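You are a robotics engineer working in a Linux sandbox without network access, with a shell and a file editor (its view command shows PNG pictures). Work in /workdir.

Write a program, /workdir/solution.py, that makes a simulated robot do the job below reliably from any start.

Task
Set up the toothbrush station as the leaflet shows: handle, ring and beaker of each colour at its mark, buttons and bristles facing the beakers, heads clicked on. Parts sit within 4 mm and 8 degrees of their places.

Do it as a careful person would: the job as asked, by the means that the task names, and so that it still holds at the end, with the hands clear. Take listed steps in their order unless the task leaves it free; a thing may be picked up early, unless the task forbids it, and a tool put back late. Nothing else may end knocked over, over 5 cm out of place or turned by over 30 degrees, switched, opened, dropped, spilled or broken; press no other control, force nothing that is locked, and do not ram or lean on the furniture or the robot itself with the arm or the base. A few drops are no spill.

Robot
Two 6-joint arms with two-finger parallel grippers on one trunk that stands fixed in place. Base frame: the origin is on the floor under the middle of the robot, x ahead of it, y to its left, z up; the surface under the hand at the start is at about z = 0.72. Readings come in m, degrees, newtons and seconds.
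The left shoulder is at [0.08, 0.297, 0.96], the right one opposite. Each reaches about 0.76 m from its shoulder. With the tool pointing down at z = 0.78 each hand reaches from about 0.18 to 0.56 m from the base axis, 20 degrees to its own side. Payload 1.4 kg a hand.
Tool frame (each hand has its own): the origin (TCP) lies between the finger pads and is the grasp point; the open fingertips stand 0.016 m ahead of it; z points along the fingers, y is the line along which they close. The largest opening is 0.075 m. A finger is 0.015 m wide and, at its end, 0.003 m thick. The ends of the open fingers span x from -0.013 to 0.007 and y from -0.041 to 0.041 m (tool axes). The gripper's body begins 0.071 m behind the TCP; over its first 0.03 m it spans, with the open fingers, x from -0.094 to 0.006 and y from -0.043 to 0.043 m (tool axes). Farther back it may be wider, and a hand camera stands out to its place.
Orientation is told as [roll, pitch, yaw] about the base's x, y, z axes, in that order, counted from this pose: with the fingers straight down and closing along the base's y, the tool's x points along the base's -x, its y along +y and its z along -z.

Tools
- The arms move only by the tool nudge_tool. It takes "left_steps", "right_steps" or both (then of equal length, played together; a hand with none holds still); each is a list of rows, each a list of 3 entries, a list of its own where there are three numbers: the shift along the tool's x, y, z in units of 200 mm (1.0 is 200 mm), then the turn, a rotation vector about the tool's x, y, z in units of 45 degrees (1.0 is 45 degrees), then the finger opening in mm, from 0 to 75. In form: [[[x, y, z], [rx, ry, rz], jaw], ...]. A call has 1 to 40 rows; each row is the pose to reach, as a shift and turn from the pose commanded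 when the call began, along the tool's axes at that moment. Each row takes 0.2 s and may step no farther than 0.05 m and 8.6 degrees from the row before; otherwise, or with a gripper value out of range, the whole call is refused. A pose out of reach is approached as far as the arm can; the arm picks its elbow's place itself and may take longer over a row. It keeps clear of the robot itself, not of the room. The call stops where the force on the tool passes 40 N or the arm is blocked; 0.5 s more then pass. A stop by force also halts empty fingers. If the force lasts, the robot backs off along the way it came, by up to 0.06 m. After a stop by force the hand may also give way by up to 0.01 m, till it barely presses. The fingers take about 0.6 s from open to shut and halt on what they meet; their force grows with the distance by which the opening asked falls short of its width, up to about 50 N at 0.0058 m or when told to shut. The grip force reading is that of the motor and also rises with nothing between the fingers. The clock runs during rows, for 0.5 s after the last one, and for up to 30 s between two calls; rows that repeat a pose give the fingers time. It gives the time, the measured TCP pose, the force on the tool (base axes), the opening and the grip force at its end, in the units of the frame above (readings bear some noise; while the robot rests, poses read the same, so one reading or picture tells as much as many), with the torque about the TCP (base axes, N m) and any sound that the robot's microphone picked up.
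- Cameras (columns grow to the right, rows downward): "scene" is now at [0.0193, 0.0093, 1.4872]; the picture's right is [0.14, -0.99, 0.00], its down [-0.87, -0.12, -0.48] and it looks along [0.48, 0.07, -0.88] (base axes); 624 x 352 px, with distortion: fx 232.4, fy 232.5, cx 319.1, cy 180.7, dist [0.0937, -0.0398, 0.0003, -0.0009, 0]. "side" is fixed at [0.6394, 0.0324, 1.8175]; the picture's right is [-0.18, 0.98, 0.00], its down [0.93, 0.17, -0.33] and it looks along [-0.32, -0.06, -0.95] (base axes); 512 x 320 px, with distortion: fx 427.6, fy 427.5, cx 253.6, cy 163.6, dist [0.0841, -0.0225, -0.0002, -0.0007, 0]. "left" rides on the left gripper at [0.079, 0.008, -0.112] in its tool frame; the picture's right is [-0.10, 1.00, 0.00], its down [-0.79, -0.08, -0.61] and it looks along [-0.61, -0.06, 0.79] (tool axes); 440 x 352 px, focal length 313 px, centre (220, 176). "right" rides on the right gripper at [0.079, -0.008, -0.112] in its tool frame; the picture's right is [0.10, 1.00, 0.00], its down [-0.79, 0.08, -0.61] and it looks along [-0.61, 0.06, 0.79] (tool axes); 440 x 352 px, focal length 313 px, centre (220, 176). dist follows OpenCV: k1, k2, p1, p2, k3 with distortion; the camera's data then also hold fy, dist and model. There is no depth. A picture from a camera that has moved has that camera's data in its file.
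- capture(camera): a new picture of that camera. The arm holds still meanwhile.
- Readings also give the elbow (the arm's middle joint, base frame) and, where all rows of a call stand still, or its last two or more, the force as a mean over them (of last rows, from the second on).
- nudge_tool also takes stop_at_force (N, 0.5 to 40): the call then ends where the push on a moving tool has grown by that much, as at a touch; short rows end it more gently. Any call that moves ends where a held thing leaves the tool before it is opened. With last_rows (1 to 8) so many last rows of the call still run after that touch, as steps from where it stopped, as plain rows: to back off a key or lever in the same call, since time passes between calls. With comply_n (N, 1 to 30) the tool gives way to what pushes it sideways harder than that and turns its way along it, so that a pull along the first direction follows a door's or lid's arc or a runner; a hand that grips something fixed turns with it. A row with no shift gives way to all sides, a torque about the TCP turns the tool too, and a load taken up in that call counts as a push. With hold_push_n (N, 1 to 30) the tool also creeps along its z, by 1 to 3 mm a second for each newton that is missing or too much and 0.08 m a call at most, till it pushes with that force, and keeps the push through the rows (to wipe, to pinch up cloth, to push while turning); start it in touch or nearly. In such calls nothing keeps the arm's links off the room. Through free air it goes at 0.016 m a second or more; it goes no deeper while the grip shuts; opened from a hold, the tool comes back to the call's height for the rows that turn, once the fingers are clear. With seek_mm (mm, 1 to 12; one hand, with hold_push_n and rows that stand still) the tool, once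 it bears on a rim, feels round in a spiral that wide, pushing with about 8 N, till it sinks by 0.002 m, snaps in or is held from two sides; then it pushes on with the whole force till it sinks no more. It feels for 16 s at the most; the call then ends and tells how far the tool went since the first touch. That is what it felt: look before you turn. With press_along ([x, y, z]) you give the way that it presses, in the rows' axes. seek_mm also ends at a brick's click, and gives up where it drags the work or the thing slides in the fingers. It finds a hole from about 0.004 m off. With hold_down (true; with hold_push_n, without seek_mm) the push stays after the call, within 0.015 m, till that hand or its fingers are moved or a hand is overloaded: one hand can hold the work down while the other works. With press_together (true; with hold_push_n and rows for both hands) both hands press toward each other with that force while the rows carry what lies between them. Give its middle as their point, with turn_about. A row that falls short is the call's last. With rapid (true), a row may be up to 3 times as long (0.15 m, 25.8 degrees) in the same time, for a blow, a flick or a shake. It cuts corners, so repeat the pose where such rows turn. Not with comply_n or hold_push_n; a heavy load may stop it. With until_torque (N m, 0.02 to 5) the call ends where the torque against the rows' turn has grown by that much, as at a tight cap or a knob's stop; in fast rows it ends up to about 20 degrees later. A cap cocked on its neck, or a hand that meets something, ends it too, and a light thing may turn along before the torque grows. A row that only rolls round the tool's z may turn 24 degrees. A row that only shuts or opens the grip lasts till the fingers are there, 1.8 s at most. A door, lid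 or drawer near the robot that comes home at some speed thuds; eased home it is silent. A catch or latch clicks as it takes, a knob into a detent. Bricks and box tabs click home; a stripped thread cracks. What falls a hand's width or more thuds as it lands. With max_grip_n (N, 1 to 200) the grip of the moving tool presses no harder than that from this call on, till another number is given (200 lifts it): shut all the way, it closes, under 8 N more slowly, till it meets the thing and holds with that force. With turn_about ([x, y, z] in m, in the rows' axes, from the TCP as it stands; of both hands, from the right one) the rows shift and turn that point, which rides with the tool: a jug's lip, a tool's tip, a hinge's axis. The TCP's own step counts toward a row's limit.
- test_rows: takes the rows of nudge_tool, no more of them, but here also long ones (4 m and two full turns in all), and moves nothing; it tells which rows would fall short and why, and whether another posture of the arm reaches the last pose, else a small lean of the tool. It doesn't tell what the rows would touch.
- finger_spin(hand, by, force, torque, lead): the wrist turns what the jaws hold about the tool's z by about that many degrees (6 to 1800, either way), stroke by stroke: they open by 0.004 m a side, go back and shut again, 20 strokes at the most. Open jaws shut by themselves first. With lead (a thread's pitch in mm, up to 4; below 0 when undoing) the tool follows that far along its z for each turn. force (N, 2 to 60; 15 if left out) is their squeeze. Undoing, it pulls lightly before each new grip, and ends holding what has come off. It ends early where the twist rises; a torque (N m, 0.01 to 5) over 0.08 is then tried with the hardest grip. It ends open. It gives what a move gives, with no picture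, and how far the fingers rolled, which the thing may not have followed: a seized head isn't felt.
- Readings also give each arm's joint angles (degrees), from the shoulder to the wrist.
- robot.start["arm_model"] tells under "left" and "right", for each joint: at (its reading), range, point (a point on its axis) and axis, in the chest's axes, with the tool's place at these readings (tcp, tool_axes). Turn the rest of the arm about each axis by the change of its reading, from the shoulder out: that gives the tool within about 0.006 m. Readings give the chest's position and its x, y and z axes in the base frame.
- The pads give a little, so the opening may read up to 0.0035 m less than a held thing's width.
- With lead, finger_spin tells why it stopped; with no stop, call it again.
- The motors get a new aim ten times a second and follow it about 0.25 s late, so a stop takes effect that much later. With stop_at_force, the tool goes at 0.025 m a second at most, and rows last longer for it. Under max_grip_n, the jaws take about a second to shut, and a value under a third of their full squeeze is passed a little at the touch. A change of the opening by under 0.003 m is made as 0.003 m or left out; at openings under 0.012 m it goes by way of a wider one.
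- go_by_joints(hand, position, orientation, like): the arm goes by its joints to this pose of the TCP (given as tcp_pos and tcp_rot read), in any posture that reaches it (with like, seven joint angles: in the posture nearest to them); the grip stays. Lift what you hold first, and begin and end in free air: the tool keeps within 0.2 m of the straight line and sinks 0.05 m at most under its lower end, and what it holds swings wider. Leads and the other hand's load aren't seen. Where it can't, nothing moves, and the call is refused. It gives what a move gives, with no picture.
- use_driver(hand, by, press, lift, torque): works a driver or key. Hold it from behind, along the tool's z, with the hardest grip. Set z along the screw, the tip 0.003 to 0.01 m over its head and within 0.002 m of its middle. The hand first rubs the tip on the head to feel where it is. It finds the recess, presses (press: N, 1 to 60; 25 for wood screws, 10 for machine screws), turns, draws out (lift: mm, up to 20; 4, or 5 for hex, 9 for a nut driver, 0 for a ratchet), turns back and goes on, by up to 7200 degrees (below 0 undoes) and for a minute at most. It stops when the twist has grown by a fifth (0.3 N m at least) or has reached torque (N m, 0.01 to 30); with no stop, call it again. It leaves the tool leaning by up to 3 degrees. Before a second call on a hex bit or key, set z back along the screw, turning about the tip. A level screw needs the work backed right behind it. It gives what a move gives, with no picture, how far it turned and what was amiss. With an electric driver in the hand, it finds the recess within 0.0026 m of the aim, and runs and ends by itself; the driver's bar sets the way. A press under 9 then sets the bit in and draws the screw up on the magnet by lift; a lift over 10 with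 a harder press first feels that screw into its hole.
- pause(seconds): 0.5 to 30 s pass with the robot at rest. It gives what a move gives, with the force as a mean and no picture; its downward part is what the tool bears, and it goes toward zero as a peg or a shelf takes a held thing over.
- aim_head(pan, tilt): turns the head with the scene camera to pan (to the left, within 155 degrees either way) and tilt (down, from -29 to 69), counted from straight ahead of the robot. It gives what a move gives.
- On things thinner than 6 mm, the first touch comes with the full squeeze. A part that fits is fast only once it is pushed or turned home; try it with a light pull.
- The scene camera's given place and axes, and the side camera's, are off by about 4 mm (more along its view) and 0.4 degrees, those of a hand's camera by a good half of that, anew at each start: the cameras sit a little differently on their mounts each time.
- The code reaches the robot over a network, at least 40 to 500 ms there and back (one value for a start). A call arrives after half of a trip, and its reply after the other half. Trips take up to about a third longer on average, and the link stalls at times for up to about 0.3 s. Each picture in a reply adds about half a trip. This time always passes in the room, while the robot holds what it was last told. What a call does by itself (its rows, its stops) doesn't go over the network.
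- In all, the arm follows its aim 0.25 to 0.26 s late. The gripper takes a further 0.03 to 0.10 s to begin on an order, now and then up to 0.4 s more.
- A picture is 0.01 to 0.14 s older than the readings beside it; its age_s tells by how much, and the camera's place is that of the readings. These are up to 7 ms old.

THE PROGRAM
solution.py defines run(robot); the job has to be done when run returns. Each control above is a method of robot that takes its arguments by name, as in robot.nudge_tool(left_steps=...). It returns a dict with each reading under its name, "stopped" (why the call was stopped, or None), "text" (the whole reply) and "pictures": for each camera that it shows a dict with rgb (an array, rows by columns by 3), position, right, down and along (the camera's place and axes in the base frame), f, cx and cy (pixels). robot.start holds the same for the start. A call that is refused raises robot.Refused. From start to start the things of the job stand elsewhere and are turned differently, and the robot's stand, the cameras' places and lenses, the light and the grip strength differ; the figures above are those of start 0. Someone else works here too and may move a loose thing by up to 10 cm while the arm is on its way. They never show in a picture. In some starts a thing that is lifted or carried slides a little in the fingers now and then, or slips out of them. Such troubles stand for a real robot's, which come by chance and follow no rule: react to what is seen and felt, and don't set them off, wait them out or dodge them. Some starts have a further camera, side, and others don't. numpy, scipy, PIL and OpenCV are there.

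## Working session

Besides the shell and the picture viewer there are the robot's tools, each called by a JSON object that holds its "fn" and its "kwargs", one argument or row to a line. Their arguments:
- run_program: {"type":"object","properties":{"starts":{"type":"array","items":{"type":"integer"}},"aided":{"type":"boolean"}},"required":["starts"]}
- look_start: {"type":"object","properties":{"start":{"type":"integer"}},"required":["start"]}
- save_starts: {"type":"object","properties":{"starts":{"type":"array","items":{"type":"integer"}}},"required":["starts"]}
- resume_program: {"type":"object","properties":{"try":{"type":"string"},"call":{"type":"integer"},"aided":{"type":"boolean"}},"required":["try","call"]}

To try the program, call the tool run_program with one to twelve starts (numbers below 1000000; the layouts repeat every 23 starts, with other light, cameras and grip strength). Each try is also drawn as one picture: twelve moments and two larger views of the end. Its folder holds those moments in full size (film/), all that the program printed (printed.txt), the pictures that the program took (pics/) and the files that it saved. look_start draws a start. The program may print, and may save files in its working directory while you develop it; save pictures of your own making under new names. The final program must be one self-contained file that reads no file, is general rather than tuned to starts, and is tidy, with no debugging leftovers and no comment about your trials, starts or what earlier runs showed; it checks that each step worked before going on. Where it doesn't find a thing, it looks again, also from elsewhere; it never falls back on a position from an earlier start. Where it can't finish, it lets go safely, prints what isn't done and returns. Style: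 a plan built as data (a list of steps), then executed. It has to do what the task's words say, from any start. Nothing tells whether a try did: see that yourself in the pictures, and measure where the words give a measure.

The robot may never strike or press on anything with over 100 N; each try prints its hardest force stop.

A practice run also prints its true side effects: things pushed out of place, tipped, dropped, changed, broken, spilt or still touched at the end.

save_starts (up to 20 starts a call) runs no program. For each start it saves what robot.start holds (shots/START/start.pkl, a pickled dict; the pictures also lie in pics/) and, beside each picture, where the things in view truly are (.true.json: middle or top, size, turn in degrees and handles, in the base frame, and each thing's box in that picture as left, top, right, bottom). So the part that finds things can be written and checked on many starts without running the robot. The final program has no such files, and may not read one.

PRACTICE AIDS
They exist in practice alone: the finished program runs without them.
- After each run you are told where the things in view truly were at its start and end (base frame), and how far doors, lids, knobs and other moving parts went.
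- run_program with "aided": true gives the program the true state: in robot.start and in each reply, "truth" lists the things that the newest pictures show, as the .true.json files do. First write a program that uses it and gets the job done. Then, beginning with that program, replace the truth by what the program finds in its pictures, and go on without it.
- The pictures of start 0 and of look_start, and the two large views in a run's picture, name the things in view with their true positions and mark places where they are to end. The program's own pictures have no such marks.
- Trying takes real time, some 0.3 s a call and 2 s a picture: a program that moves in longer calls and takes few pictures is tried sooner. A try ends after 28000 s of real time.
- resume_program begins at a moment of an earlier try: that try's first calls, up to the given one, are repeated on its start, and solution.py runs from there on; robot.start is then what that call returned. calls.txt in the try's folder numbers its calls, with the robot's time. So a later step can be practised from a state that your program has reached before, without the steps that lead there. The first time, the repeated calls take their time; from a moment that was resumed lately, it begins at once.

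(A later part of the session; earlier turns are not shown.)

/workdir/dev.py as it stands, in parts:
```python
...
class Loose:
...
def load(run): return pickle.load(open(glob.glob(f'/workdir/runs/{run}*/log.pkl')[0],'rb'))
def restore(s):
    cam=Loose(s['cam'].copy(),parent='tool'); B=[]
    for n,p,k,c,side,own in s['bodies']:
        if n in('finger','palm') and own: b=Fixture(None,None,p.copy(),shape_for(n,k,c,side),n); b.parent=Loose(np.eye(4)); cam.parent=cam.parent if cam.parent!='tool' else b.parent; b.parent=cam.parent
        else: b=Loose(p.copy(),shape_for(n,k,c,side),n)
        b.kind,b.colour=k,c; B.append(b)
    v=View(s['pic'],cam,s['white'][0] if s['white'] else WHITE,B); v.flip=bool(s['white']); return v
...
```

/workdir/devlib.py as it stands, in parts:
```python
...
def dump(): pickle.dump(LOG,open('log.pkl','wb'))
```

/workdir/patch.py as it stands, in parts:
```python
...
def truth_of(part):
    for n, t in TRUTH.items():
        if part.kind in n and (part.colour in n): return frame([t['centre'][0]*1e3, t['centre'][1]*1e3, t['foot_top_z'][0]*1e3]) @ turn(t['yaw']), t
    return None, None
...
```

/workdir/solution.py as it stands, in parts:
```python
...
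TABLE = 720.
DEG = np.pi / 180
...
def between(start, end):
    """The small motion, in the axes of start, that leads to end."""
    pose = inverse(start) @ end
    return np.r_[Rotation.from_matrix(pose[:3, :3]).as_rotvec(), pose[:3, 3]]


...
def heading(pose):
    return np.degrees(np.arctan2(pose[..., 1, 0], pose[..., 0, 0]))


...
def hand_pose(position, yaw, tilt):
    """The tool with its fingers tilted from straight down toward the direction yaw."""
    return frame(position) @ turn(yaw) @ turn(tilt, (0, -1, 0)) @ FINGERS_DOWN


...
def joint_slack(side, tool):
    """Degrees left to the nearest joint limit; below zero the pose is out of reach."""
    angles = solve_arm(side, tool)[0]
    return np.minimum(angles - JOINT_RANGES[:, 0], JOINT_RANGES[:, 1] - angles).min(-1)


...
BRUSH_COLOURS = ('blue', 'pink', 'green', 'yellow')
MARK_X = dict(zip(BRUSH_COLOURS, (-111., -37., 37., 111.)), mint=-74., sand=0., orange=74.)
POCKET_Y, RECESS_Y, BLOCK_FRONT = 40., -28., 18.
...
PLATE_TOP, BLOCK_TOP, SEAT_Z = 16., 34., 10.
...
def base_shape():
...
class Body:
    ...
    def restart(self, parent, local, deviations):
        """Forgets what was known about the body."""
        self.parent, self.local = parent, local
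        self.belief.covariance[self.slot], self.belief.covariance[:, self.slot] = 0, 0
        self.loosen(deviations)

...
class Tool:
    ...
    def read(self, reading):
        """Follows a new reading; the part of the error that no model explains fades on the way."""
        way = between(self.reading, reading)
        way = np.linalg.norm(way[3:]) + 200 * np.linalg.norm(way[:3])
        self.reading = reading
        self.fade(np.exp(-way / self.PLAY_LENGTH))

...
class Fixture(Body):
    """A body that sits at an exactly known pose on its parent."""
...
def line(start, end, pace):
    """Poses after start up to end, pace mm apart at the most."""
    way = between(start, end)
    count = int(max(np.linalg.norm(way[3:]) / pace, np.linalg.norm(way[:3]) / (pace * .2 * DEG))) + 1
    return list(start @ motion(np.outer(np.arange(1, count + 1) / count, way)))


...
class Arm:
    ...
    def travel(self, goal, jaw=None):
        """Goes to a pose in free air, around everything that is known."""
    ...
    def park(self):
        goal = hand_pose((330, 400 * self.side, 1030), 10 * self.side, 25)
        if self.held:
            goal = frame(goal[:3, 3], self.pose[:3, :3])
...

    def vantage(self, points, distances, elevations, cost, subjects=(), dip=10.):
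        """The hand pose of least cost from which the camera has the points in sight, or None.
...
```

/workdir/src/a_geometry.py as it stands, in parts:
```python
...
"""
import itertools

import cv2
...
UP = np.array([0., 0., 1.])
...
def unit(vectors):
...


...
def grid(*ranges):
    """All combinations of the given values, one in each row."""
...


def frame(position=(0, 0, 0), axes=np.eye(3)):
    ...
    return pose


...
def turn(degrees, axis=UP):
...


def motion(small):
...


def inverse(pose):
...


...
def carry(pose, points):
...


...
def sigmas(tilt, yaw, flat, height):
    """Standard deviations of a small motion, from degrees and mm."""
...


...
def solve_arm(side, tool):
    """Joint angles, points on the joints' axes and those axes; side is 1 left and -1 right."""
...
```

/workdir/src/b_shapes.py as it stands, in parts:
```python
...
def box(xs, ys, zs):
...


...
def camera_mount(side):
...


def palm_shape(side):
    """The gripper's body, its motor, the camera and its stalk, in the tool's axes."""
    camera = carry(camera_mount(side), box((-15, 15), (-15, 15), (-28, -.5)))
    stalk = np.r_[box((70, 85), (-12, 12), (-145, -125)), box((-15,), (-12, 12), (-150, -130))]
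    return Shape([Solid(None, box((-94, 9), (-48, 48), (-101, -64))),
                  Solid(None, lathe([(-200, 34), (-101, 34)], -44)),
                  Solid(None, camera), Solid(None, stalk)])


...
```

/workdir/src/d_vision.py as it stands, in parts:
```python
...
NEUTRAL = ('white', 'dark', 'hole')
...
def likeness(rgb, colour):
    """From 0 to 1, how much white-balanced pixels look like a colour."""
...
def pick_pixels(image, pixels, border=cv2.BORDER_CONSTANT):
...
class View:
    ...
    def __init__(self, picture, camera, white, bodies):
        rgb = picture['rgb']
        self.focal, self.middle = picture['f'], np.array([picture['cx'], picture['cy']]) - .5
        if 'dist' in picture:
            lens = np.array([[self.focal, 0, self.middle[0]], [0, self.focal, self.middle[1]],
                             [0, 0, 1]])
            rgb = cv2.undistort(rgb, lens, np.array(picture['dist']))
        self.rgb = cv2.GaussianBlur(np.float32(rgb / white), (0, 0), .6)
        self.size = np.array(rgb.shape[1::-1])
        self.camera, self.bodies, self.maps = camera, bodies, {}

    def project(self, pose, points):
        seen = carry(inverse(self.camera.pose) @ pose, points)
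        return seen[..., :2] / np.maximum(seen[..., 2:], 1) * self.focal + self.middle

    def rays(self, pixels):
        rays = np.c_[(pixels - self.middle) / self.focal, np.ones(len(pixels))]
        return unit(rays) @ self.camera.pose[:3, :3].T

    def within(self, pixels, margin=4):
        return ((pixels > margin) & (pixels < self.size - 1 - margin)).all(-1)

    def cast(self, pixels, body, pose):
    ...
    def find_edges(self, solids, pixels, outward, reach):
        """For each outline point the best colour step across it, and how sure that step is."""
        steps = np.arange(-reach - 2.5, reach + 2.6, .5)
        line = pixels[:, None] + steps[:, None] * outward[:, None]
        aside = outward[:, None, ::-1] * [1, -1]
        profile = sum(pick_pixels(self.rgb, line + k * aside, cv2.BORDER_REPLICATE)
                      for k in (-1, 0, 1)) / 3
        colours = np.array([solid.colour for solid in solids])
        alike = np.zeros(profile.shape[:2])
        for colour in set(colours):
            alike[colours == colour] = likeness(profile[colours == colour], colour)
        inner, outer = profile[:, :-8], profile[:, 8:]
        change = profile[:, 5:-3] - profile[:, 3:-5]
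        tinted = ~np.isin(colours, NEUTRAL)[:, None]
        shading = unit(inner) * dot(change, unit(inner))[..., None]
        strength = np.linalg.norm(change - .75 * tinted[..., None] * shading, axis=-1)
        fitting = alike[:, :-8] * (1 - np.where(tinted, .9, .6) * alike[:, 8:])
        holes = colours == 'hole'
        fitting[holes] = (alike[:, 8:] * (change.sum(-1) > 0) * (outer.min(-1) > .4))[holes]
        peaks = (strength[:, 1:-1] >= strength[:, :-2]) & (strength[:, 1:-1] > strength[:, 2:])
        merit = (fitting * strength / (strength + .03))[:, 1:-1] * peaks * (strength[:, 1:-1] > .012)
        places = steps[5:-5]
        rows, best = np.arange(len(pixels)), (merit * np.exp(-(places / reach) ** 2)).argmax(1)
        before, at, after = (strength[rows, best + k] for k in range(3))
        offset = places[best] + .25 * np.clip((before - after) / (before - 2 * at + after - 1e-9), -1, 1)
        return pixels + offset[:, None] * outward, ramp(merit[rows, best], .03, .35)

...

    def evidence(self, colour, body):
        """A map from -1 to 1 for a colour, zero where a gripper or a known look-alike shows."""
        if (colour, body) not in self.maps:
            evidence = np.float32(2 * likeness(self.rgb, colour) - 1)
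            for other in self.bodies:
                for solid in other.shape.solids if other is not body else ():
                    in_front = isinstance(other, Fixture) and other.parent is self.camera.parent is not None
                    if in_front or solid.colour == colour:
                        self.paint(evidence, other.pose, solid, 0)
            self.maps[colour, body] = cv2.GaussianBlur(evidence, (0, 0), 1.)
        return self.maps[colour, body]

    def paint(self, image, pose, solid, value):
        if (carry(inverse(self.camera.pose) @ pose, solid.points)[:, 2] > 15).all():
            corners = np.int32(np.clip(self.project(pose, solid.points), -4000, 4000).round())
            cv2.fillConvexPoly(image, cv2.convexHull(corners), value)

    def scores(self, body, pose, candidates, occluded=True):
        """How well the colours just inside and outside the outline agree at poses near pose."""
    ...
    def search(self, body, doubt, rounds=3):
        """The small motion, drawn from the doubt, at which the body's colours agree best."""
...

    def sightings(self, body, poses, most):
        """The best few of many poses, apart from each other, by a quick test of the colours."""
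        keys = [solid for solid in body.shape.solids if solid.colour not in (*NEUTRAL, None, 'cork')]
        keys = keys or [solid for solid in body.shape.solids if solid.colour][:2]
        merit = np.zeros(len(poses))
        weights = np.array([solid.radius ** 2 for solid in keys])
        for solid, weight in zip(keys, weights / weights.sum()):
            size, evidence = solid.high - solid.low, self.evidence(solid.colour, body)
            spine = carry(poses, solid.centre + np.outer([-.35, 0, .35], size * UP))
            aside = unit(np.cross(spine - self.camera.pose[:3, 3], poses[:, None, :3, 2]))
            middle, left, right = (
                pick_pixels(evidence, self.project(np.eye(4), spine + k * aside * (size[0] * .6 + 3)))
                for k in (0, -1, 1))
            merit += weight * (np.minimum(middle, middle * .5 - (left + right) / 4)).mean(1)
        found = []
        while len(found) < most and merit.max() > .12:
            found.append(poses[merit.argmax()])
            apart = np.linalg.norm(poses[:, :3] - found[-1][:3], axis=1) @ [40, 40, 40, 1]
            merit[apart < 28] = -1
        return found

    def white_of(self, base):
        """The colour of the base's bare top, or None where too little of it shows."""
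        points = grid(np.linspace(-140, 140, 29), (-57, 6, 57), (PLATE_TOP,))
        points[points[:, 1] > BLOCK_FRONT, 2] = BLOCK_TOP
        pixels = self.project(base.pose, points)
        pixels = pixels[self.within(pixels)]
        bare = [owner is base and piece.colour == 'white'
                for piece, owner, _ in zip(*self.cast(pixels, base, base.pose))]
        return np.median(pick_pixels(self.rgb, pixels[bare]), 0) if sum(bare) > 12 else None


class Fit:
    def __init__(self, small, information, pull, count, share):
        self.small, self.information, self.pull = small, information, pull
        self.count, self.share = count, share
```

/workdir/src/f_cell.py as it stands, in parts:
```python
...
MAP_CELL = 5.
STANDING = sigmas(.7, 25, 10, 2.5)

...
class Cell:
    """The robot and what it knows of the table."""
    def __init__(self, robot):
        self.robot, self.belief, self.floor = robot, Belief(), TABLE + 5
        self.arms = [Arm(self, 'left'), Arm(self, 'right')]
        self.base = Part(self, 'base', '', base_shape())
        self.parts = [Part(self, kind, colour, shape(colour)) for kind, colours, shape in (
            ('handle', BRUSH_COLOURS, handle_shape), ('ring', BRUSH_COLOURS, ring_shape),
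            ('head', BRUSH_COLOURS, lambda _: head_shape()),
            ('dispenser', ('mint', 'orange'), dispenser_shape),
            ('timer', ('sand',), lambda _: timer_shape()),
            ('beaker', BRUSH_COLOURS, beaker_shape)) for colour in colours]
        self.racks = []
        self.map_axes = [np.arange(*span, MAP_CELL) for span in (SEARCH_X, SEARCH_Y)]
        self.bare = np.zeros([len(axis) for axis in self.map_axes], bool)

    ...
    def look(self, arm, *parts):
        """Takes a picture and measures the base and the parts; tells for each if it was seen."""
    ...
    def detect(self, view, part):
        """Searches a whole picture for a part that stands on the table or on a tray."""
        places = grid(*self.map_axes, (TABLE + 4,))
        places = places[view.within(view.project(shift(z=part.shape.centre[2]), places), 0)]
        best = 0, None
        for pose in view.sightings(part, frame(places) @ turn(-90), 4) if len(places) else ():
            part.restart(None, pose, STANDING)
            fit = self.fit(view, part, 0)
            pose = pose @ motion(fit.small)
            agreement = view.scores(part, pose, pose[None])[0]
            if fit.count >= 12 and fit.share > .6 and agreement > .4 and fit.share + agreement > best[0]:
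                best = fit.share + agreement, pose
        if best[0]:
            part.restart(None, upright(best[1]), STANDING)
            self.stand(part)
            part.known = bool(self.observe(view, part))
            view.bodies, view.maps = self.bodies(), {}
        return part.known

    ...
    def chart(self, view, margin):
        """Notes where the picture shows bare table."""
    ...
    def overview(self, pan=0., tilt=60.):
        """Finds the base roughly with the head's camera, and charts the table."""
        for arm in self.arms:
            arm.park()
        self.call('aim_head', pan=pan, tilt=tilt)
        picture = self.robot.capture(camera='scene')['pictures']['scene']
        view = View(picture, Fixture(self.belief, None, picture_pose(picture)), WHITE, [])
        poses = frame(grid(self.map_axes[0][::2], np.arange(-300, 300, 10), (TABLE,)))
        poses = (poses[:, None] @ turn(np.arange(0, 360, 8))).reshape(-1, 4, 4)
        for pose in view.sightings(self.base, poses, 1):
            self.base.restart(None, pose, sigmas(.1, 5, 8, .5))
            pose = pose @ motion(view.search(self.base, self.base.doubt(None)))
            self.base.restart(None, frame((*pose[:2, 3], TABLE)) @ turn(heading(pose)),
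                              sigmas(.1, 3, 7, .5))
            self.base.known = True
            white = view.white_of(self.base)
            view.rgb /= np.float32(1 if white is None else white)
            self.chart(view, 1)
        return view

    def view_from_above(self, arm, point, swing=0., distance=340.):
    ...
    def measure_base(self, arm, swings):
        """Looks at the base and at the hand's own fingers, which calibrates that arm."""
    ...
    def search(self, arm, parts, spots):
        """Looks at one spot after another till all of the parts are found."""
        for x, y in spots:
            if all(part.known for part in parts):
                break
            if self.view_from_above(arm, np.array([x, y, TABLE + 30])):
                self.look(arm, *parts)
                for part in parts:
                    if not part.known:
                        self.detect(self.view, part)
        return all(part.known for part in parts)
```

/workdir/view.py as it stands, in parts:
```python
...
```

View /workdir/v/a.png

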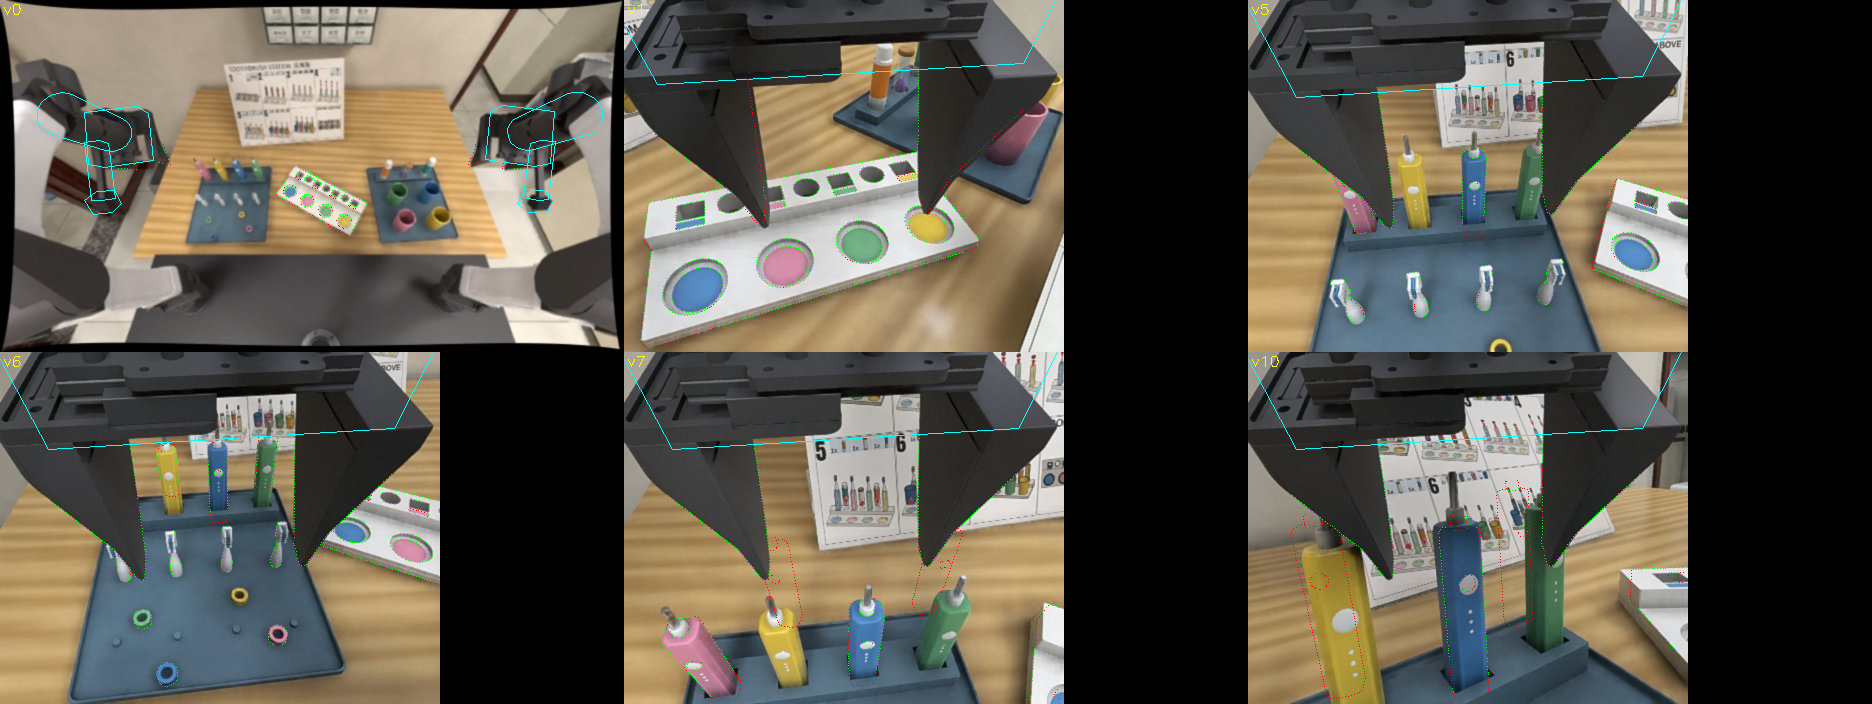

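```bash
cd /workdir; python3 - <<'E'
p='src/d_vision.py'; s=open(p).read()
old=s[s.index("    def sightings(self"):s.index("    def white_of(self")]
new='''    def promise(self, body, poses):
        """A quick test of many poses: the colour shows within the pieces, and not around them."""
        keys = [solid for solid in body.shape.solids if solid.colour not in (*NEUTRAL, None, 'cork')]
        keys = keys or [solid for solid in body.shape.solids if solid.colour == 'white'][:1]
        merit = np.zeros(len(poses))
        weights = np.array([solid.radius ** 2 for solid in keys])
        for solid, weight in zip(keys, weights / weights.sum()):
            radius, _, height = (solid.high - solid.low) / 2
            centres = carry(poses, solid.centre[None])
            away = unit((centres - self.camera.pose[:3, 3]) * [1, 1, 0])
            axes = np.concatenate([np.cross(away, UP), away, UP + 0 * away], 1)
            beyond = 1.25 * radius + 3
            levels = (-.6 * height, 0, .7 * height)
            probes = (grid((-.55 * radius, .55 * radius), (-.3 * radius,), levels),
                      grid((-beyond, beyond), (0,), levels),
                      np.array([(0, beyond, height + 2), (0, -beyond, -height - 2)]))
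            inside, beside, ends = (
                pick_pixels(self.evidence(solid.colour, body),
                            self.project(np.eye(4), centres + offsets @ axes)) for offsets in probes)
            inside, beside = inside.mean(1), beside.mean(1)
            merit += weight * (np.minimum(inside, (inside - beside) / 2)
                               - .4 * np.maximum(ends, 0).sum(1) * (solid is body.shape.solids[0]))
        return merit

    def frozen(self):
        """This view as it is now, for use after the cameras and grippers have moved on."""
        view = copy.copy(self)
        view.camera = Fixture(None, None, self.camera.pose)
        view.bodies = [Fixture(None, view.camera if self.rides_along(body) else None, np.eye(4))
                       for body in self.bodies]
        return view

'''
# a frozen view keeps only the mask of what the grippers hide
new=new[:new.index("    def frozen(self)")]
s=s.replace(old,new)
old=s[s.index("    def evidence(self"):s.index("    def paint(self")]
new='''    def evidence(self, colour, body):
        """A map from -1 to 1 for a colour, zero where the own hand or a known look-alike shows."""
        if (colour, body) not in self.maps:
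            evidence = np.float32(2 * likeness(self.rgb, colour) - 1) * self.open
            for other in self.bodies:
                for solid in other.shape.solids if other is not body else ():
                    if solid.colour == colour:
                        self.paint(evidence, other.pose, solid, 0)
            self.maps[colour, body] = cv2.GaussianBlur(evidence, (0, 0), .8)
        return self.maps[colour, body]

'''
s=s.replace(old,new)
s=s.replace('''        self.camera, self.bodies, self.maps = camera, bodies, {}
''','''        self.camera, self.bodies, self.maps = camera, bodies, {}
        self.open = np.ones(rgb.shape[:2], np.float32)
        for body in bodies:
            if isinstance(body, Fixture) and camera.parent and body.parent is camera.parent:
                for solid in body.shape.solids:
                    self.paint(self.open, body.pose, solid, 0)

    def frozen(self):
        """This view for use after its camera has moved on."""
        view = copy.copy(self)
        view.camera, view.maps = Fixture(None, None, self.camera.pose), {}
        return view
''')
s=s.replace('''class Fit:
''','''def peaks(poses, merit, most):
    """The best few poses that lie apart from each other, with their merits."""
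    merit, found = merit.copy(), []
    while len(found) < most and merit.max(initial=0) > .12:
        found.append((poses[merit.argmax()], merit.max()))
        merit[np.linalg.norm(poses[:, :3] - found[-1][0][:3], axis=1) @ [40, 40, 40, 1] < 25] = -1
    return found


class Fit:
''').replace("        peaks = (strength","        crests = (strength").replace("* peaks *","* crests *")
open(p,'w').write(s)
s=open('src/a_geometry.py').read().replace("import itertools\n","import copy\nimport itertools\n"); open('src/a_geometry.py','w').write(s)
s=open('src/b_shapes.py').read().replace("box((-94, 9), (-48, 48), (-101, -64))","box((-94, 7), (-48, 48), (-101, -67))"); open('src/b_shapes.py','w').write(s)
p='src/f_cell.py'; s=open(p).read()
old=s[s.index("        best = 0, None\n        for pose in view.sightings(part"):s.index("        if best[0]:")]
new='''        poses, best = frame(places) @ turn(-90), (0, None)
        merit = view.promise(part, poses)
        poses, merit = poses[merit > .1], merit[merit > .1]
        for earlier in self.earlier if len(poses) else ():
            merit += .6 * earlier.promise(part, poses)
        for pose, promise in peaks(poses, merit, 3):
            part.restart(None, pose, STANDING)
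            fit = self.fit(view, part, 0)
            pose = pose @ motion(fit.small)
            agreement = view.scores(part, pose, pose[None])[0]
            if fit.count >= 12 and fit.share > .6 and agreement > .4:
                best = max(best, (fit.share + agreement + promise, pose), key=lambda pair: pair[0])
'''
s=s.replace(old,new).replace("for pose in view.sightings(self.base, poses, 1):","for pose, _ in peaks(poses, view.promise(self.base, poses), 1):")
s=s.replace("            self.chart(view, 1)\n","            self.chart(view, 1)\n        self.earlier = [view.frozen()]\n").replace("self.racks = []","self.racks, self.earlier = [], []")
s=s.replace("                        self.detect(self.view, part)\n","                        self.detect(self.view, part)\n                self.earlier.append(self.view.frozen())\n")
s=s.replace("STANDING = sigmas(.7, 25, 10, 2.5)","STANDING = sigmas(.7, 25, 6, 2.5)")
open(p,'w').write(s)
E
cat > exp1.py <<'E'


def run(robot):
    cell = Cell(robot)
    cell.overview()
    for arm in cell.arms:
        cell.measure_base(arm, (0, 45)); arm.park()
    t = truth_of(cell.base)[0]
    off = cell.base.pose @ inverse(t)
    y0 = cell.base.pose[1, 3]; x0 = cell.base.pose[0, 3]
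    for arm, kinds in zip(cell.arms, (('handle', 'ring', 'head'), ('dispenser', 'timer', 'beaker'))):
        parts = [p for p in cell.parts if p.kind in kinds]
        spots = [(x, y0 + arm.side * y) for x, y in ((500, 310), (350, 310), (600, 310), (400, 420), (400, 220))]
        say(cell.search(arm, parts, spots), [p.name for p in parts if not p.known])
        for p in parts:
            t = truth_of(p)[0]
            if t is not None and (not p.known or np.linalg.norm((p.pose - off @ t)[:3, 3]) > 15):
                say('FROM TRUTH', p.name, p.known); p.restart(None, off @ t, STANDING); p.known = True
        for part in parts:
            if not part.known or part.colour in ('pink', 'yellow'): continue
            for swing, el in ((-25, 20), (35, 40)):
                c = carry(part.pose, part.shape.centre[None])
                pose = arm.vantage(c, (170, 200, 230), (15, 25, 40, 55), lambda b, d, e: abs(b - swing) / 30 + abs(e - el) / 15 + d / 60, (part,))
                if pose is None: say('no view', part.name); continue
                arm.travel(pose); NOTE[0] = part.name
                cell.look(arm, *parts)
        arm.park()
E
cat >> patch.py <<'E'
QUIET = [False]
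_say = say
def say(*a):
    open('say.txt', 'a').write(' '.join(map(str, a)) + '\n')
    if str(a[0]).startswith(('Traceback', 'real', '!')): _say(*a)
E
cat src/[a-f]_*.py exp1.py patch.py > solution.py; python3 -c "import solution"
```

```text
(no output)
```

{"fn": "run_program", "kwargs": {
  "starts": [1,0],
  "aided": true
}}

```text
start 1: the program ran to its end; ended at 60 s after 34 calls; force stops 0; side effects: none; picture: runs/012_start1/film.png
truly, at the start (base frame, m): toothbrush station base middle [0.38, -0.003, 0.737], turned -121.0 degrees; blue brush handle middle [0.466, 0.283, 0.796], turned -88.0 degrees; blue marker ring middle [0.246, 0.348, 0.729], turned -158.0 degrees; pink brush handle middle [0.462, 0.407, 0.796], turned -88.0 degrees; pink marker ring middle [0.276, 0.236, 0.729], turned 62.0 degrees; green brush handle middle [0.468, 0.221, 0.796], turned -88.0 degrees; green marker ring middle [0.306, 0.377, 0.729], turned 146.0 degrees; yellow brush handle middle [0.464, 0.345, 0.796], turned -88.0 degrees; yellow marker ring middle [0.326, 0.269, 0.729], turned 9.0 degrees; blue rinsing beaker middle [0.39, -0.371, 0.764], turned -86.0 degrees; pink rinsing beaker middle [0.287, -0.268, 0.764], turned -86.0 degrees; green rinsing beaker middle [0.382, -0.262, 0.764], turned -86.0 degrees; yellow rinsing beaker middle [0.295, -0.378, 0.764], turned -86.0 degrees; mint toothpaste dispenser middle [0.484, -0.385, 0.779], turned -86.0 degrees; sand timer middle [0.479, -0.31, 0.766], turned -86.0 degrees; orange toothpaste dispenser middle [0.474, -0.236, 0.779], turned -86.0 degrees
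truly, at the end (base frame, m): toothbrush station base middle [0.38, -0.003, 0.737], turned -121.0 degrees; blue brush handle middle [0.466, 0.283, 0.796], turned -88.0 degrees; blue marker ring middle [0.246, 0.348, 0.729], turned -158.0 degrees; pink brush handle middle [0.462, 0.407, 0.796], turned -88.0 degrees; pink marker ring middle [0.276, 0.236, 0.729], turned 62.0 degrees; green brush handle middle [0.468, 0.221, 0.796], turned -88.0 degrees; green marker ring middle [0.306, 0.377, 0.729], turned 146.0 degrees; yellow brush handle middle [0.464, 0.345, 0.796], turned -88.0 degrees; yellow marker ring middle [0.326, 0.269, 0.729], turned 9.0 degrees; blue rinsing beaker middle [0.39, -0.371, 0.764], turned -86.0 degrees; pink rinsing beaker middle [0.287, -0.268, 0.764], turned -86.0 degrees; green rinsing beaker middle [0.382, -0.262, 0.764], turned -86.0 degrees; yellow rinsing beaker middle [0.295, -0.378, 0.764], turned -86.0 degrees; mint toothpaste dispenser middle [0.484, -0.385, 0.779], turned -86.0 degrees; sand timer middle [0.479, -0.31, 0.766], turned -86.0 degrees; orange toothpaste dispenser middle [0.474, -0.236, 0.779], turned -86.0 degrees
real 57s cpu 10s

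start 0: the program ran to its end; ended at 26 s after 15 calls; force stops 0; side effects: none; picture: runs/012_start0/film.png
truly, at the start (base frame, m): toothbrush station base middle [0.414, 0.006, 0.737], turned -100.0 degrees; blue brush handle middle [0.47, 0.284, 0.796], turned -90.0 degrees; blue marker ring middle [0.336, 0.312, 0.729], turned 57.0 degrees; pink brush handle middle [0.47, 0.408, 0.796], turned -90.0 degrees; pink marker ring middle [0.29, 0.222, 0.729], turned -90.0 degrees; green brush handle middle [0.47, 0.222, 0.796], turned -90.0 degrees; green marker ring middle [0.309, 0.471, 0.724], turned -50.0 degrees; yellow brush handle middle [0.47, 0.346, 0.796], turned -90.0 degrees; yellow marker ring middle [0.325, 0.268, 0.729], turned 18.0 degrees; blue rinsing beaker middle [0.385, -0.37, 0.764], turned -90.0 degrees; pink rinsing beaker middle [0.29, -0.26, 0.764], turned -90.0 degrees; green rinsing beaker middle [0.385, -0.26, 0.764], turned -90.0 degrees; yellow rinsing beaker middle [0.29, -0.37, 0.764], turned -90.0 degrees; mint toothpaste dispenser middle [0.478, -0.39, 0.779], turned -90.0 degrees; sand timer middle [0.429, -0.201, 0.766], turned -154.0 degrees; orange toothpaste dispenser middle [0.478, -0.24, 0.779], turned -90.0 degrees
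truly, at the end (base frame, m): toothbrush station base middle [0.414, 0.006, 0.737], turned -100.0 degrees; blue brush handle middle [0.47, 0.284, 0.796], turned -90.0 degrees; blue marker ring middle [0.336, 0.312, 0.729], turned 57.0 degrees; pink brush handle middle [0.47, 0.408, 0.796], turned -90.0 degrees; pink marker ring middle [0.29, 0.222, 0.729], turned -90.0 degrees; green brush handle middle [0.47, 0.222, 0.796], turned -90.0 degrees; green marker ring middle [0.309, 0.471, 0.724], turned -50.0 degrees; yellow brush handle middle [0.47, 0.346, 0.796], turned -90.0 degrees; yellow marker ring middle [0.325, 0.268, 0.729], turned 18.0 degrees; blue rinsing beaker middle [0.385, -0.37, 0.764], turned -90.0 degrees; pink rinsing beaker middle [0.29, -0.26, 0.764], turned -90.0 degrees; green rinsing beaker middle [0.385, -0.26, 0.764], turned -90.0 degrees; yellow rinsing beaker middle [0.29, -0.37, 0.764], turned -90.0 degrees; mint toothpaste dispenser middle [0.478, -0.39, 0.779], turned -90.0 degrees; sand timer middle [0.429, -0.201, 0.766], turned -154.0 degrees; orange toothpaste dispenser middle [0.478, -0.24, 0.779], turned -90.0 degrees
Traceback (most recent call last):
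  File "solution.py", line 1281, in run
    try: _run(robot)
         ~~~~^^^^^^^
  File "solution.py", line 1219, in run
    arm.travel(pose); NOTE[0] = part.name
    ~~~~~~~~~~^^^^^^
  File "solution.py", line 969, in travel
    raise Trouble(f'the {self.name} hand fell short of its goal')
<run_path>.Trouble: the left hand fell short of its goal

real 26s cpu 6s
```

```bash
cd /workdir; cut -c1-260 runs/012_start1/say.txt | tail -n +10; cut -c1-200 runs/012_start0/say.txt | grep -v "^ *File\|~~\|^ *+"; python3 - <<'E'
from dev import *
for run in ('011','012_start0'):
  L=load(run); n,k,a,r,cmd=L['calls'][-1]; print(r['text'][:600]); print(L['calls'][-2][3]['left_joint angles'])
E
```

```text
    found pink head [354.6 350.4 726.2] -88 
    found green head [358.7 227.9 726.1] -96 
 #10 v3 L: blue handle n32 0.66 x3/n33 0.76 x1 d4.2
    found green handle [461.  228.2 721.3] -89 err [-7.   7.2 -3.7]
 #12 v4 L: blue handle n87 0.63 x3/n85 0.68 x9 d9.7; pink handle n87 0.82 x3/n86 0.79 x1 d3.0; green handle n87 0.59 x10/n87 0.64 x1 d3.4; yellow handle n75 0.72 x3/n75 0.73 x0 d2.8; blue head n30 0.80 x1/n32 0.78 x4 d2.6; pink head n23 1.00 x4 d3.0; green hea
    found yellow head [348.2 412.9 726.1] -90 
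 #14 v5 L: blue handle MISS n26 0.12 x3/n16 0.50 x4 d11.6; pink handle n35 0.31 x0/n24 0.92 x14 d22.4; green handle n84 0.82 x2/n84 0.80 x0 d2.0; yellow handle n100 0.64 x3/n99 0.65 x1 d4.3; blue head n30 0.70 x3/n26 0.92 x2 d2.3; pink head n36 0.78 x4/n36 0.8
False ['blue ring', 'yellow ring']
FROM TRUTH blue handle True
FROM TRUTH pink handle True
FROM TRUTH green handle True
FROM TRUTH yellow handle True
FROM TRUTH blue ring False
FROM TRUTH pink ring True
FROM TRUTH green ring True
FROM TRUTH yellow ring False
no view blue handle
no view blue handle
no view green handle
no view green handle
no view blue ring
no view blue ring
no view green ring
no view green ring
 #16 v6 L: blue head n52 0.75 x7/n52 0.75 x2 d8.0; pink head n69 0.90 x4 d1.5; green head n59 0.86 x2 d0.8
 #18 v7 L: blue head n50 0.90 x3 d2.8; pink head n37 0.73 x0/n38 0.68 x1 d1.2; green head n47 0.81 x1/n48 0.81 x1 d1.5; yellow head n34 0.76 x1/n35 0.63 x0 d1.1
 #20 v8 L: blue head n79 0.59 x3/n82 0.70 x4 d3.1; green head n62 0.76 x5/n62 0.79 x2 d1.3
 #22 v9 L: blue head n45 0.78 x1/n48 0.79 x1 d1.0; pink head n61 0.80 x1/n63 0.81 x2 d1.6; green head n64 0.77 x1/n63 0.78 x0 d0.8
 #25 v10 R: 
    found mint dispenser [ 479.2 -390.7  722.2] -84 err [-4.8 -5.7 -2.8]
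    found blue beaker [ 376.8 -369.2  736.7] -81 err [-13.2   1.8  11.7]
 #27 v11 R: mint dispenser n22 0.82 x2/n23 0.61 x1 d3.6; blue beaker n60 0.60 x14/n60 0.60 x2 d4.2
 #29 v12 R: mint dispenser n26 0.85 x0/n27 0.85 x0 d0.9
 #31 v13 R: mint dispenser n72 0.61 x5/n69 0.71 x4 d8.9; blue beaker n85 0.85 x4/n85 0.88 x1 d1.5
    found green beaker [ 371.4 -252.7  729.3] -102 err [-10.6   9.3   4.3]
 #33 v14 R: mint dispenser n80 0.51 x1/n79 0.57 x2 d4.8; blue beaker n95 0.86 x2 d0.9; green beaker n83 0.77 x3/n84 0.79 x2 d3.8
    found orange dispenser [ 470.6 -225.3  722.4] -99 err [-3.4 10.7 -2.6]
False ['sand timer', 'pink beaker', 'yellow beaker']
FROM TRUTH mint dispenser True
FROM TRUTH orange dispenser True
FROM TRUTH sand timer False
FROM TRUTH blue beaker True
FROM TRUTH pink beaker False
FROM TRUTH green beaker True
FROM TRUTH yellow beaker False
no view mint dispenser
no view mint dispenser
no view orange dispenser
no view orange dispenser
no view sand timer
no view sand timer
no view blue beaker
no view blue beaker
no view green beaker
no view green beaker
real 57s cpu 10s
overview False [0. 0. 0.] 0 err [-414.   -6. -720.]
 #6 v1 L: 
    found blue handle [461.8 279.1 719.6] -90 err [-8.2 -4.9 -5.4]
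    found pink handle [460.2 410.1 724.2] -92 err [-9.8  2.1 -0.8]
    found yellow handle [467.1 345.8 721. ] -97 err [-2.9 -0.2 -4. ]
 #8 v2 L: blue handle n80 0.66 x2/n81 0.62 x1 d5.0; yellow handle n80 0.72 x6/n80 0.71 x1 d3.0
    found blue ring [328.3 308.  723.4] -88 err [-7.7 -4.  -1.6]
    found pink ring [282.2 214.1 724.2] -90 err [-7.8 -7.9 -0.8]
    found yellow ring [317.6 262.4 723.8] -86 err [-7.4 -5.6 -1.2]
    found blue head [369.7 343.3 724.9] -92 
    found pink head [370.1 279.5 724.9] -87 
    found green head [364.6 404.7 725.2] -89 
 #10 v3 L: blue handle n43 0.70 x3/n44 0.75 x1 d3.4; pink handle n14 0.57 x1/n14 0.57 x0 d1.0; yellow handle n26 0.23 x2/n25 0.76 x0 d3.1
    found green handle [465.1 212.8 721.9] -91 err [-4.9 -9.2 -3.1]
 #12 v4 L: blue handle n97 0.58 x8/n95 0.59 x3 d7.5; pink handle n85 0.80 x9/n85 0.79 x1 d3.5; green handle n55 0.36 x2/n47 0.66 x9 d12.9; yellow handle n44 0.59 x6/n42 0.69 x3 d9.8; blue ring n14 0.9
 #14 v5 L: blue handle n28 0.75 x2/n28 1.00 x2 d9.0; pink handle n47 0.64 x1/n40 0.93 x5 d11.9; green handle n79 0.73 x33/n82 0.85 x11 d13.2; yellow handle n81 0.62 x7/n77 0.68 x5 d5.6; blue ring n16 
    found yellow head [366.9 216.1 725.5] -89 
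False ['green ring']
FROM TRUTH blue handle True
FROM TRUTH pink handle True
FROM TRUTH green handle True
FROM TRUTH yellow handle True
FROM TRUTH blue ring True
FROM TRUTH pink ring True
FROM TRUTH green ring False
FROM TRUTH yellow ring True
no view blue handle
no view blue handle
no view green handle
no view green handle
no view blue ring
no view blue ring
no view green ring
no view green ring
Traceback (most recent call last):
<run_path>.Trouble: the left hand fell short of its goal

real 26s cpu 6s
time_s: 68.0
left_tcp_pos: [0.2083, 0.3651, 0.8447]
left_tcp_rot: [-3.4, -33.7, -46.1]
left_contact_force: [-0.4, -0.5, -0.4]
left_torque: [-0.01, 0.03, 0.0]
left_width: 0.075
left_finger_force: 0.1
left_joint angles: [-43.7, -14.7, 0.0, 150.6, 48.0, 56.4, -92.0]
left_elbow: [0.026, 0.2681, 1.2149]
left hand out of reach, approached as far as the arm can: row 16 (row 16: the arm would meet the robot's body; short by 0.008 m and 2.0 degrees)
right_tcp_pos: [0.3303, -0.3925, 1.0311]
right_tcp_rot: [1.1, -24.5, -11.7]
right_contact_force: [0.1, 0.3, -0.3]
right_torque: [-0.04, 0.01, -0.02]
right_
[20.8, 39.4, 0.0, 75.5, 56.1, 114.2, 52.8]
time_s: 26.1
left_tcp_pos: [0.303, 0.3516, 0.8202]
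left_tcp_rot: [-1.6, -35.3, -22.5]
left_contact_force: [0.6, -0.6, 1.5]
left_torque: [0.01, 0.04, 0.02]
left_width: 0.075
left_finger_force: 0.2
left_joint angles: [-22.6, -6.3, 0.0, 153.8, 7.1, 64.6, -39.8]
left_elbow: [0.0521, 0.2971, 1.2221]
left hand out of reach, approached as far as the arm can: row 7 (row 7: the arm would meet the robot's body; short by 0.01 m and 2.0 degrees)
right_tcp_pos: [0.3289, -0.4008, 1.0295]
right_tcp_rot: [-0.1, -24.9, -10.0]
right_contact_force: [0.3, 0.7, -0.4]
right_torque: [-0.02, 0.01, -0.01]
right_width:
[13.8, -0.4, 0.0, 118.2, 54.4, 89.6, 1.5]
```

```bash
cd /workdir; cat > t8.py <<'E'
from dev import *
for run in ('012_start0','012_start1'):
    L=load(run); v=restore(L['views'][0]); v.bodies=[]
    b=Loose(np.eye(4),base_shape())
    poses = frame(grid(np.arange(180,720,10), np.arange(-300, 300, 10), (TABLE,)))
    poses = (poses[:, None] @ turn(np.arange(0, 360, 8))).reshape(-1, 4, 4)
    m=v.promise(b,poses); print(m.max(),poses[m.argmax()][:3,3],heading(poses[m.argmax()]))
    P=poses[m.argmax()]
    print(cv2.cvtColor(pick_pixels(v.rgb,v.project(P,np.array([[MARK_X[k],RECESS_Y,SEAT_Z] for k in BRUSH_COLOURS])))[None],cv2.COLOR_RGB2HSV))
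E
python3 t8.py
cat > exp2.py <<'E'


def run(robot):
    cell = Cell(robot)
    for arm in cell.arms: arm.park()
    rng = np.random.default_rng(0); out = []
    for k in range(150):
        arm = cell.arms[k % 3 == 2]; s = arm.side
        while True:
            p = np.array([rng.uniform(120, 330), s * rng.uniform(-50, 560), rng.uniform(730, 1000)])
            out_b = np.degrees(np.arctan2(p[1] - 300 * s, p[0] - 60))
            g = hand_pose(p, out_b + rng.uniform(-60, 60), rng.uniform(-10, 70))
            a = frame(unit((p - [60, 300 * s, 0]) * [1, 1, 0]) * 170) @ g
            if joint_slack(s, a) > 5: break
        first = line(arm.command, a, 48); rest = line(a, g, 9)
        poses = (first + rest)[:40]
        ways = [between(arm.command, p) for p in poses]
        rows = [[(w[3:] / 200).tolist(), (w[:3] / DEG / 45).tolist(), 75] for w in ways]
        try: r = robot.test_rows(**{arm.name + '_steps': rows})
        except robot.Refused as e: say('refused', e); continue
        out.append((s, np.array(poses), len(first), r['text']))
    pickle.dump(out, open('tests.pkl', 'wb'))
E
cat src/[a-f]_*.py exp2.py patch.py > solution.py
```

```text
-0.06299840977695405 [430.  10. 720.] -104.0
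[[[215.47   0.12   0.71]
  [347.71   0.32   0.82]
  [126.15   0.32   0.67]
  [ 44.55   0.66   0.97]]]
-0.029163744451894347 [380. -10. 720.] -120.00000000000001
[[[208.78   0.52   0.88]
  [347.14   0.36   1.09]
  [126.44   0.32   0.85]
  [ 44.62   0.67   1.05]]]
```

{"fn": "run_program", "kwargs": {
  "starts": [1],
  "aided": true
}}

```text
start 1: the program ran to its end; ended at 24 s after 152 calls; force stops 0; side effects: none; picture: runs/013_start1/film.png
truly, at the start (base frame, m): toothbrush station base middle [0.38, -0.003, 0.737], turned -121.0 degrees; blue brush handle middle [0.466, 0.283, 0.796], turned -88.0 degrees; blue marker ring middle [0.246, 0.348, 0.729], turned -158.0 degrees; pink brush handle middle [0.462, 0.407, 0.796], turned -88.0 degrees; pink marker ring middle [0.276, 0.236, 0.729], turned 62.0 degrees; green brush handle middle [0.468, 0.221, 0.796], turned -88.0 degrees; green marker ring middle [0.306, 0.377, 0.729], turned 146.0 degrees; yellow brush handle middle [0.464, 0.345, 0.796], turned -88.0 degrees; yellow marker ring middle [0.326, 0.269, 0.729], turned 9.0 degrees; blue rinsing beaker middle [0.39, -0.371, 0.764], turned -86.0 degrees; pink rinsing beaker middle [0.287, -0.268, 0.764], turned -86.0 degrees; green rinsing beaker middle [0.382, -0.262, 0.764], turned -86.0 degrees; yellow rinsing beaker middle [0.295, -0.378, 0.764], turned -86.0 degrees; mint toothpaste dispenser middle [0.484, -0.385, 0.779], turned -86.0 degrees; sand timer middle [0.479, -0.31, 0.766], turned -86.0 degrees; orange toothpaste dispenser middle [0.474, -0.236, 0.779], turned -86.0 degrees
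truly, at the end (base frame, m): toothbrush station base middle [0.38, -0.003, 0.737], turned -121.0 degrees; blue brush handle middle [0.466, 0.283, 0.796], turned -88.0 degrees; blue marker ring middle [0.246, 0.348, 0.729], turned -158.0 degrees; pink brush handle middle [0.462, 0.407, 0.796], turned -88.0 degrees; pink marker ring middle [0.276, 0.236, 0.729], turned 62.0 degrees; green brush handle middle [0.468, 0.221, 0.796], turned -88.0 degrees; green marker ring middle [0.306, 0.377, 0.729], turned 146.0 degrees; yellow brush handle middle [0.464, 0.345, 0.796], turned -88.0 degrees; yellow marker ring middle [0.326, 0.269, 0.729], turned 9.0 degrees; blue rinsing beaker middle [0.39, -0.371, 0.764], turned -86.0 degrees; pink rinsing beaker middle [0.287, -0.268, 0.764], turned -86.0 degrees; green rinsing beaker middle [0.382, -0.262, 0.764], turned -86.0 degrees; yellow rinsing beaker middle [0.295, -0.378, 0.764], turned -86.0 degrees; mint toothpaste dispenser middle [0.484, -0.385, 0.779], turned -86.0 degrees; sand timer middle [0.479, -0.31, 0.766], turned -86.0 degrees; orange toothpaste dispenser middle [0.474, -0.236, 0.779], turned -86.0 degrees
real 41s cpu 1s
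```

```bash
cd /workdir; cat runs/013_start1/say.txt | head -5; python3 - <<'E'
from dev import *
import re
T=pickle.load(open('runs/013_start1/tests.pkl','rb'))
for t in T[:4]: print(t[2],len(t[1]),t[3][:500])
print(len(T),sum('body' in t[3] for t in T))
from collections import Counter
print(Counter(re.sub(r'[\d.]+','N',m) for t in T for m in re.findall(r'row \d+: ([^;]*);',t[3])))
E
```

```text
real 41s cpu 1s
12 31 every row is in reach
5 24 every row is in reach
8 27 every row is in reach
13 32 every row is in reach
150 53
Counter({"the arm would meet the robot's body": 53, 'joint N at its end (N is at the shoulder)': 2})
```

```bash
cd /workdir; python3 - <<'E'
from dev import *
import re
np.set_printoptions(precision=0,suppress=True,linewidth=190)
T=pickle.load(open('runs/013_start1/tests.pkl','rb'))
print([t[3] for t in T if 'body' in t[3]][:2])
ok=[];bad=[]
for s,P,n,text in T:
    m=re.search(r"row (\d+): the arm would meet",text)
    k=int(m.group(1))-1 if m else len(P)
    if 'joint' in text and not m: continue
    def feat(p):
        a,pts,ax=solve_arm(s,p); f=np.array([1,s,1])
        return np.r_[a,p[:3,3]*f,(p@camera_mount(s))[:3,3]*f,pts[3]*f,pts[4]*f,pts[2]*f]
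    ok+=[feat(p) for p in P[:k]]
    if m: bad.append(feat(P[k]))
ok,bad=np.array(ok),np.array(bad); pickle.dump((ok,bad),open('self.pkl','wb'))
for b in bad[np.argsort(bad[:,10])][::2]: print(b[:6],'tcp',b[6:9],'cam',b[9:12],'knuckle',b[12:15],'wrist',b[15:18])
import matplotlib; matplotlib.use('Agg'); import matplotlib.pyplot as plt
f,A=plt.subplots(2,3,figsize=(13,7))
for ax,(i,j,n) in zip(A.flat,((9,10,'cam xy'),(9,11,'cam xz'),(10,11,'cam yz'),(6,7,'tcp xy'),(15,16,'wrist xy'),(2,3,'j3 j4'))):
    ax.plot(ok[:,i],ok[:,j],'.',ms=2); ax.plot(bad[:,i],bad[:,j],'r.'); ax.set_title(n); ax.grid()
plt.tight_layout(); plt.savefig('v/a.png',dpi=80)
E
```

```text
["left hand would fall short: row 22, 23, 24, 25, 26, 27, 28, 29, 30, 31 (row 22: the arm would meet the robot's body; short by 0.003 m and 0.0 degrees; no clear posture reaches the last pose from here; it does with the tool turned by [-19.0, 22.0, -7.0] degrees about the base axes)", "left hand would fall short: row 10, 11, 12, 13, 14, 15, 16, 17, 18, 19, 20, 21, 22, 23, 24, 25, 26, 27, 28, 29, 30 (row 10: the arm would meet the robot's body; short by 0.038 m and 4.0 degrees; no clear posture reaches the last pose from here)"]
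[ 64.  38. 100.  25.  75. -43.] tcp [233. -91. 783.] cam [278.  16. 856.] knuckle [ 231.  -51. 1024.] wrist [240. -70. 953.]
[ 62.  20. 158. -67. 101.   4.] tcp [265. -27. 840.] cam [187.  80. 805.] knuckle [143. 143. 966.] wrist [176.  81. 939.]
[ 66.   9. 125.  23.  94.   9.] tcp [202.  -5. 859.] cam [143.  98. 929.] knuckle [ 175.   45. 1096.] wrist [ 187.   18. 1028.]
[ 59.  20. 132.  16.  95.  18.] tcp [209.  54. 777.] cam [135. 127. 868.] knuckle [ 203.   63. 1021.] wrist [212.  50. 948.]
[ 60.   1. 154. -17.  98.   8.] tcp [227.  38. 818.] cam [145. 145. 848.] knuckle [ 151.  141. 1026.] wrist [175.  98. 971.]
[ 39.   6. 153.  -8. 121.  43.] tcp [313. 173. 798.] cam [180. 152. 829.] knuckle [ 209.  179. 1016.] wrist [237. 157. 952.]
[ 35.   1. 158. -15. 121.  35.] tcp [321. 196. 807.] cam [186. 178. 829.] knuckle [ 198.  204. 1015.] wrist [234. 179. 955.]
[  8.   2. 159.   8. 113.  64.] tcp [254. 301. 769.] cam [185. 203. 837.] knuckle [ 225.  277. 1011.] wrist [238. 275. 938.]
[ 73. -62. 167.  15. 106.   9.] tcp [163.  97. 927.] cam [ 91. 213. 910.] knuckle [  72.  262. 1080.] wrist [  90.  201. 1044.]
[ 59. -65. 161.  24.  78.  -7.] tcp [145. 101. 948.] cam [112. 234. 935.] knuckle [  76.  273. 1106.] wrist [ 109.  218. 1068.]
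[-16.   3. 154.  24.  89.  44.] tcp [213. 309. 782.] cam [168. 246. 896.] knuckle [ 238.  351. 1021.] wrist [237. 351. 947.]
[ 22.  -3. 156.  19.  92.  15.] tcp [207. 235. 788.] cam [114. 254. 889.] knuckle [ 218.  236. 1033.] wrist [227. 233. 959.]
[  5. -19. 162.   6. 113.  33.] tcp [280. 324. 826.] cam [167. 256. 867.] knuckle [ 188.  290. 1049.] wrist [225. 286. 985.]
[ 38.  -3. 155.   7.  79. -26.] tcp [231. 153. 796.] cam [189. 263. 867.] knuckle [ 199.  193. 1035.] wrist [220. 177. 966.]
[  8.   7. 175. -47. 118.  26.] tcp [300. 329. 782.] cam [177. 268. 792.] knuckle [161. 286. 975.] wrist [212. 279. 921.]
[ -9. -11. 161.  16. 139.  71.] tcp [226. 424. 826.] cam [210. 288. 837.] knuckle [ 202.  322. 1038.] wrist [220. 325. 966.]
[ -2. -49. 158.  24. 103.  12.] tcp [278. 337. 917.] cam [146. 298. 932.] knuckle [ 133.  302. 1110.] wrist [ 187.  304. 1060.]
[ 17. -18. 168.  -1.  60. -40.] tcp [236. 183. 813.] cam [188. 309. 843.] knuckle [ 168.  266. 1029.] wrist [204. 255. 965.]
[  7. -41. 165.  33.  42. -60.] tcp [196. 185. 868.] cam [173. 320. 874.] knuckle [ 143.  290. 1072.] wrist [ 172.  287. 1004.]
[-14. -54. 164.  33.  71. -24.] tcp [232. 302. 873.] cam [106. 348. 905.] knuckle [ 115.  314. 1086.] wrist [ 159.  324. 1027.]
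[-37. -59. 153.  27.  85.  -3.] tcp [248. 424. 977.] cam [126. 361. 966.] knuckle [  94.  325. 1138.] wrist [ 145.  363. 1100.]
[-72. -55. 157.  39.  66. -26.] tcp [162. 449. 913.] cam [ 49. 374. 936.] knuckle [  77.  352. 1118.] wrist [  92.  397. 1061.]
[-66. -20. 160.   2.  78. -15.] tcp [179. 515. 843.] cam [ 84. 423. 880.] knuckle [ 114.  422. 1058.] wrist [132. 464. 999.]
[-37.  12. 143.   7.  82. -22.] tcp [283. 457. 781.] cam [171. 439. 858.] knuckle [ 248.  440. 1022.] wrist [267. 454. 952.]
[-63.  10. 154. -21.  96.   8.] tcp [188. 574. 784.] cam [141. 451. 824.] knuckle [ 147.  470. 1001.] wrist [168. 510. 942.]
[-48.  21. 141.  -3.  86.  -9.] tcp [260. 519. 753.] cam [165. 453. 828.] knuckle [226. 485. 993.] wrist [244. 505. 924.]
[-75.   0. 172. -28.  39. -47.] tcp [220. 471. 806.] cam [ 84. 456. 795.] knuckle [ 90. 409. 989.] wrist [102. 451. 929.]Traceback (most recent call last):
  File "<stdin>", line 18, in <module>
ModuleNotFoundError: No module named 'matplotlib'
```

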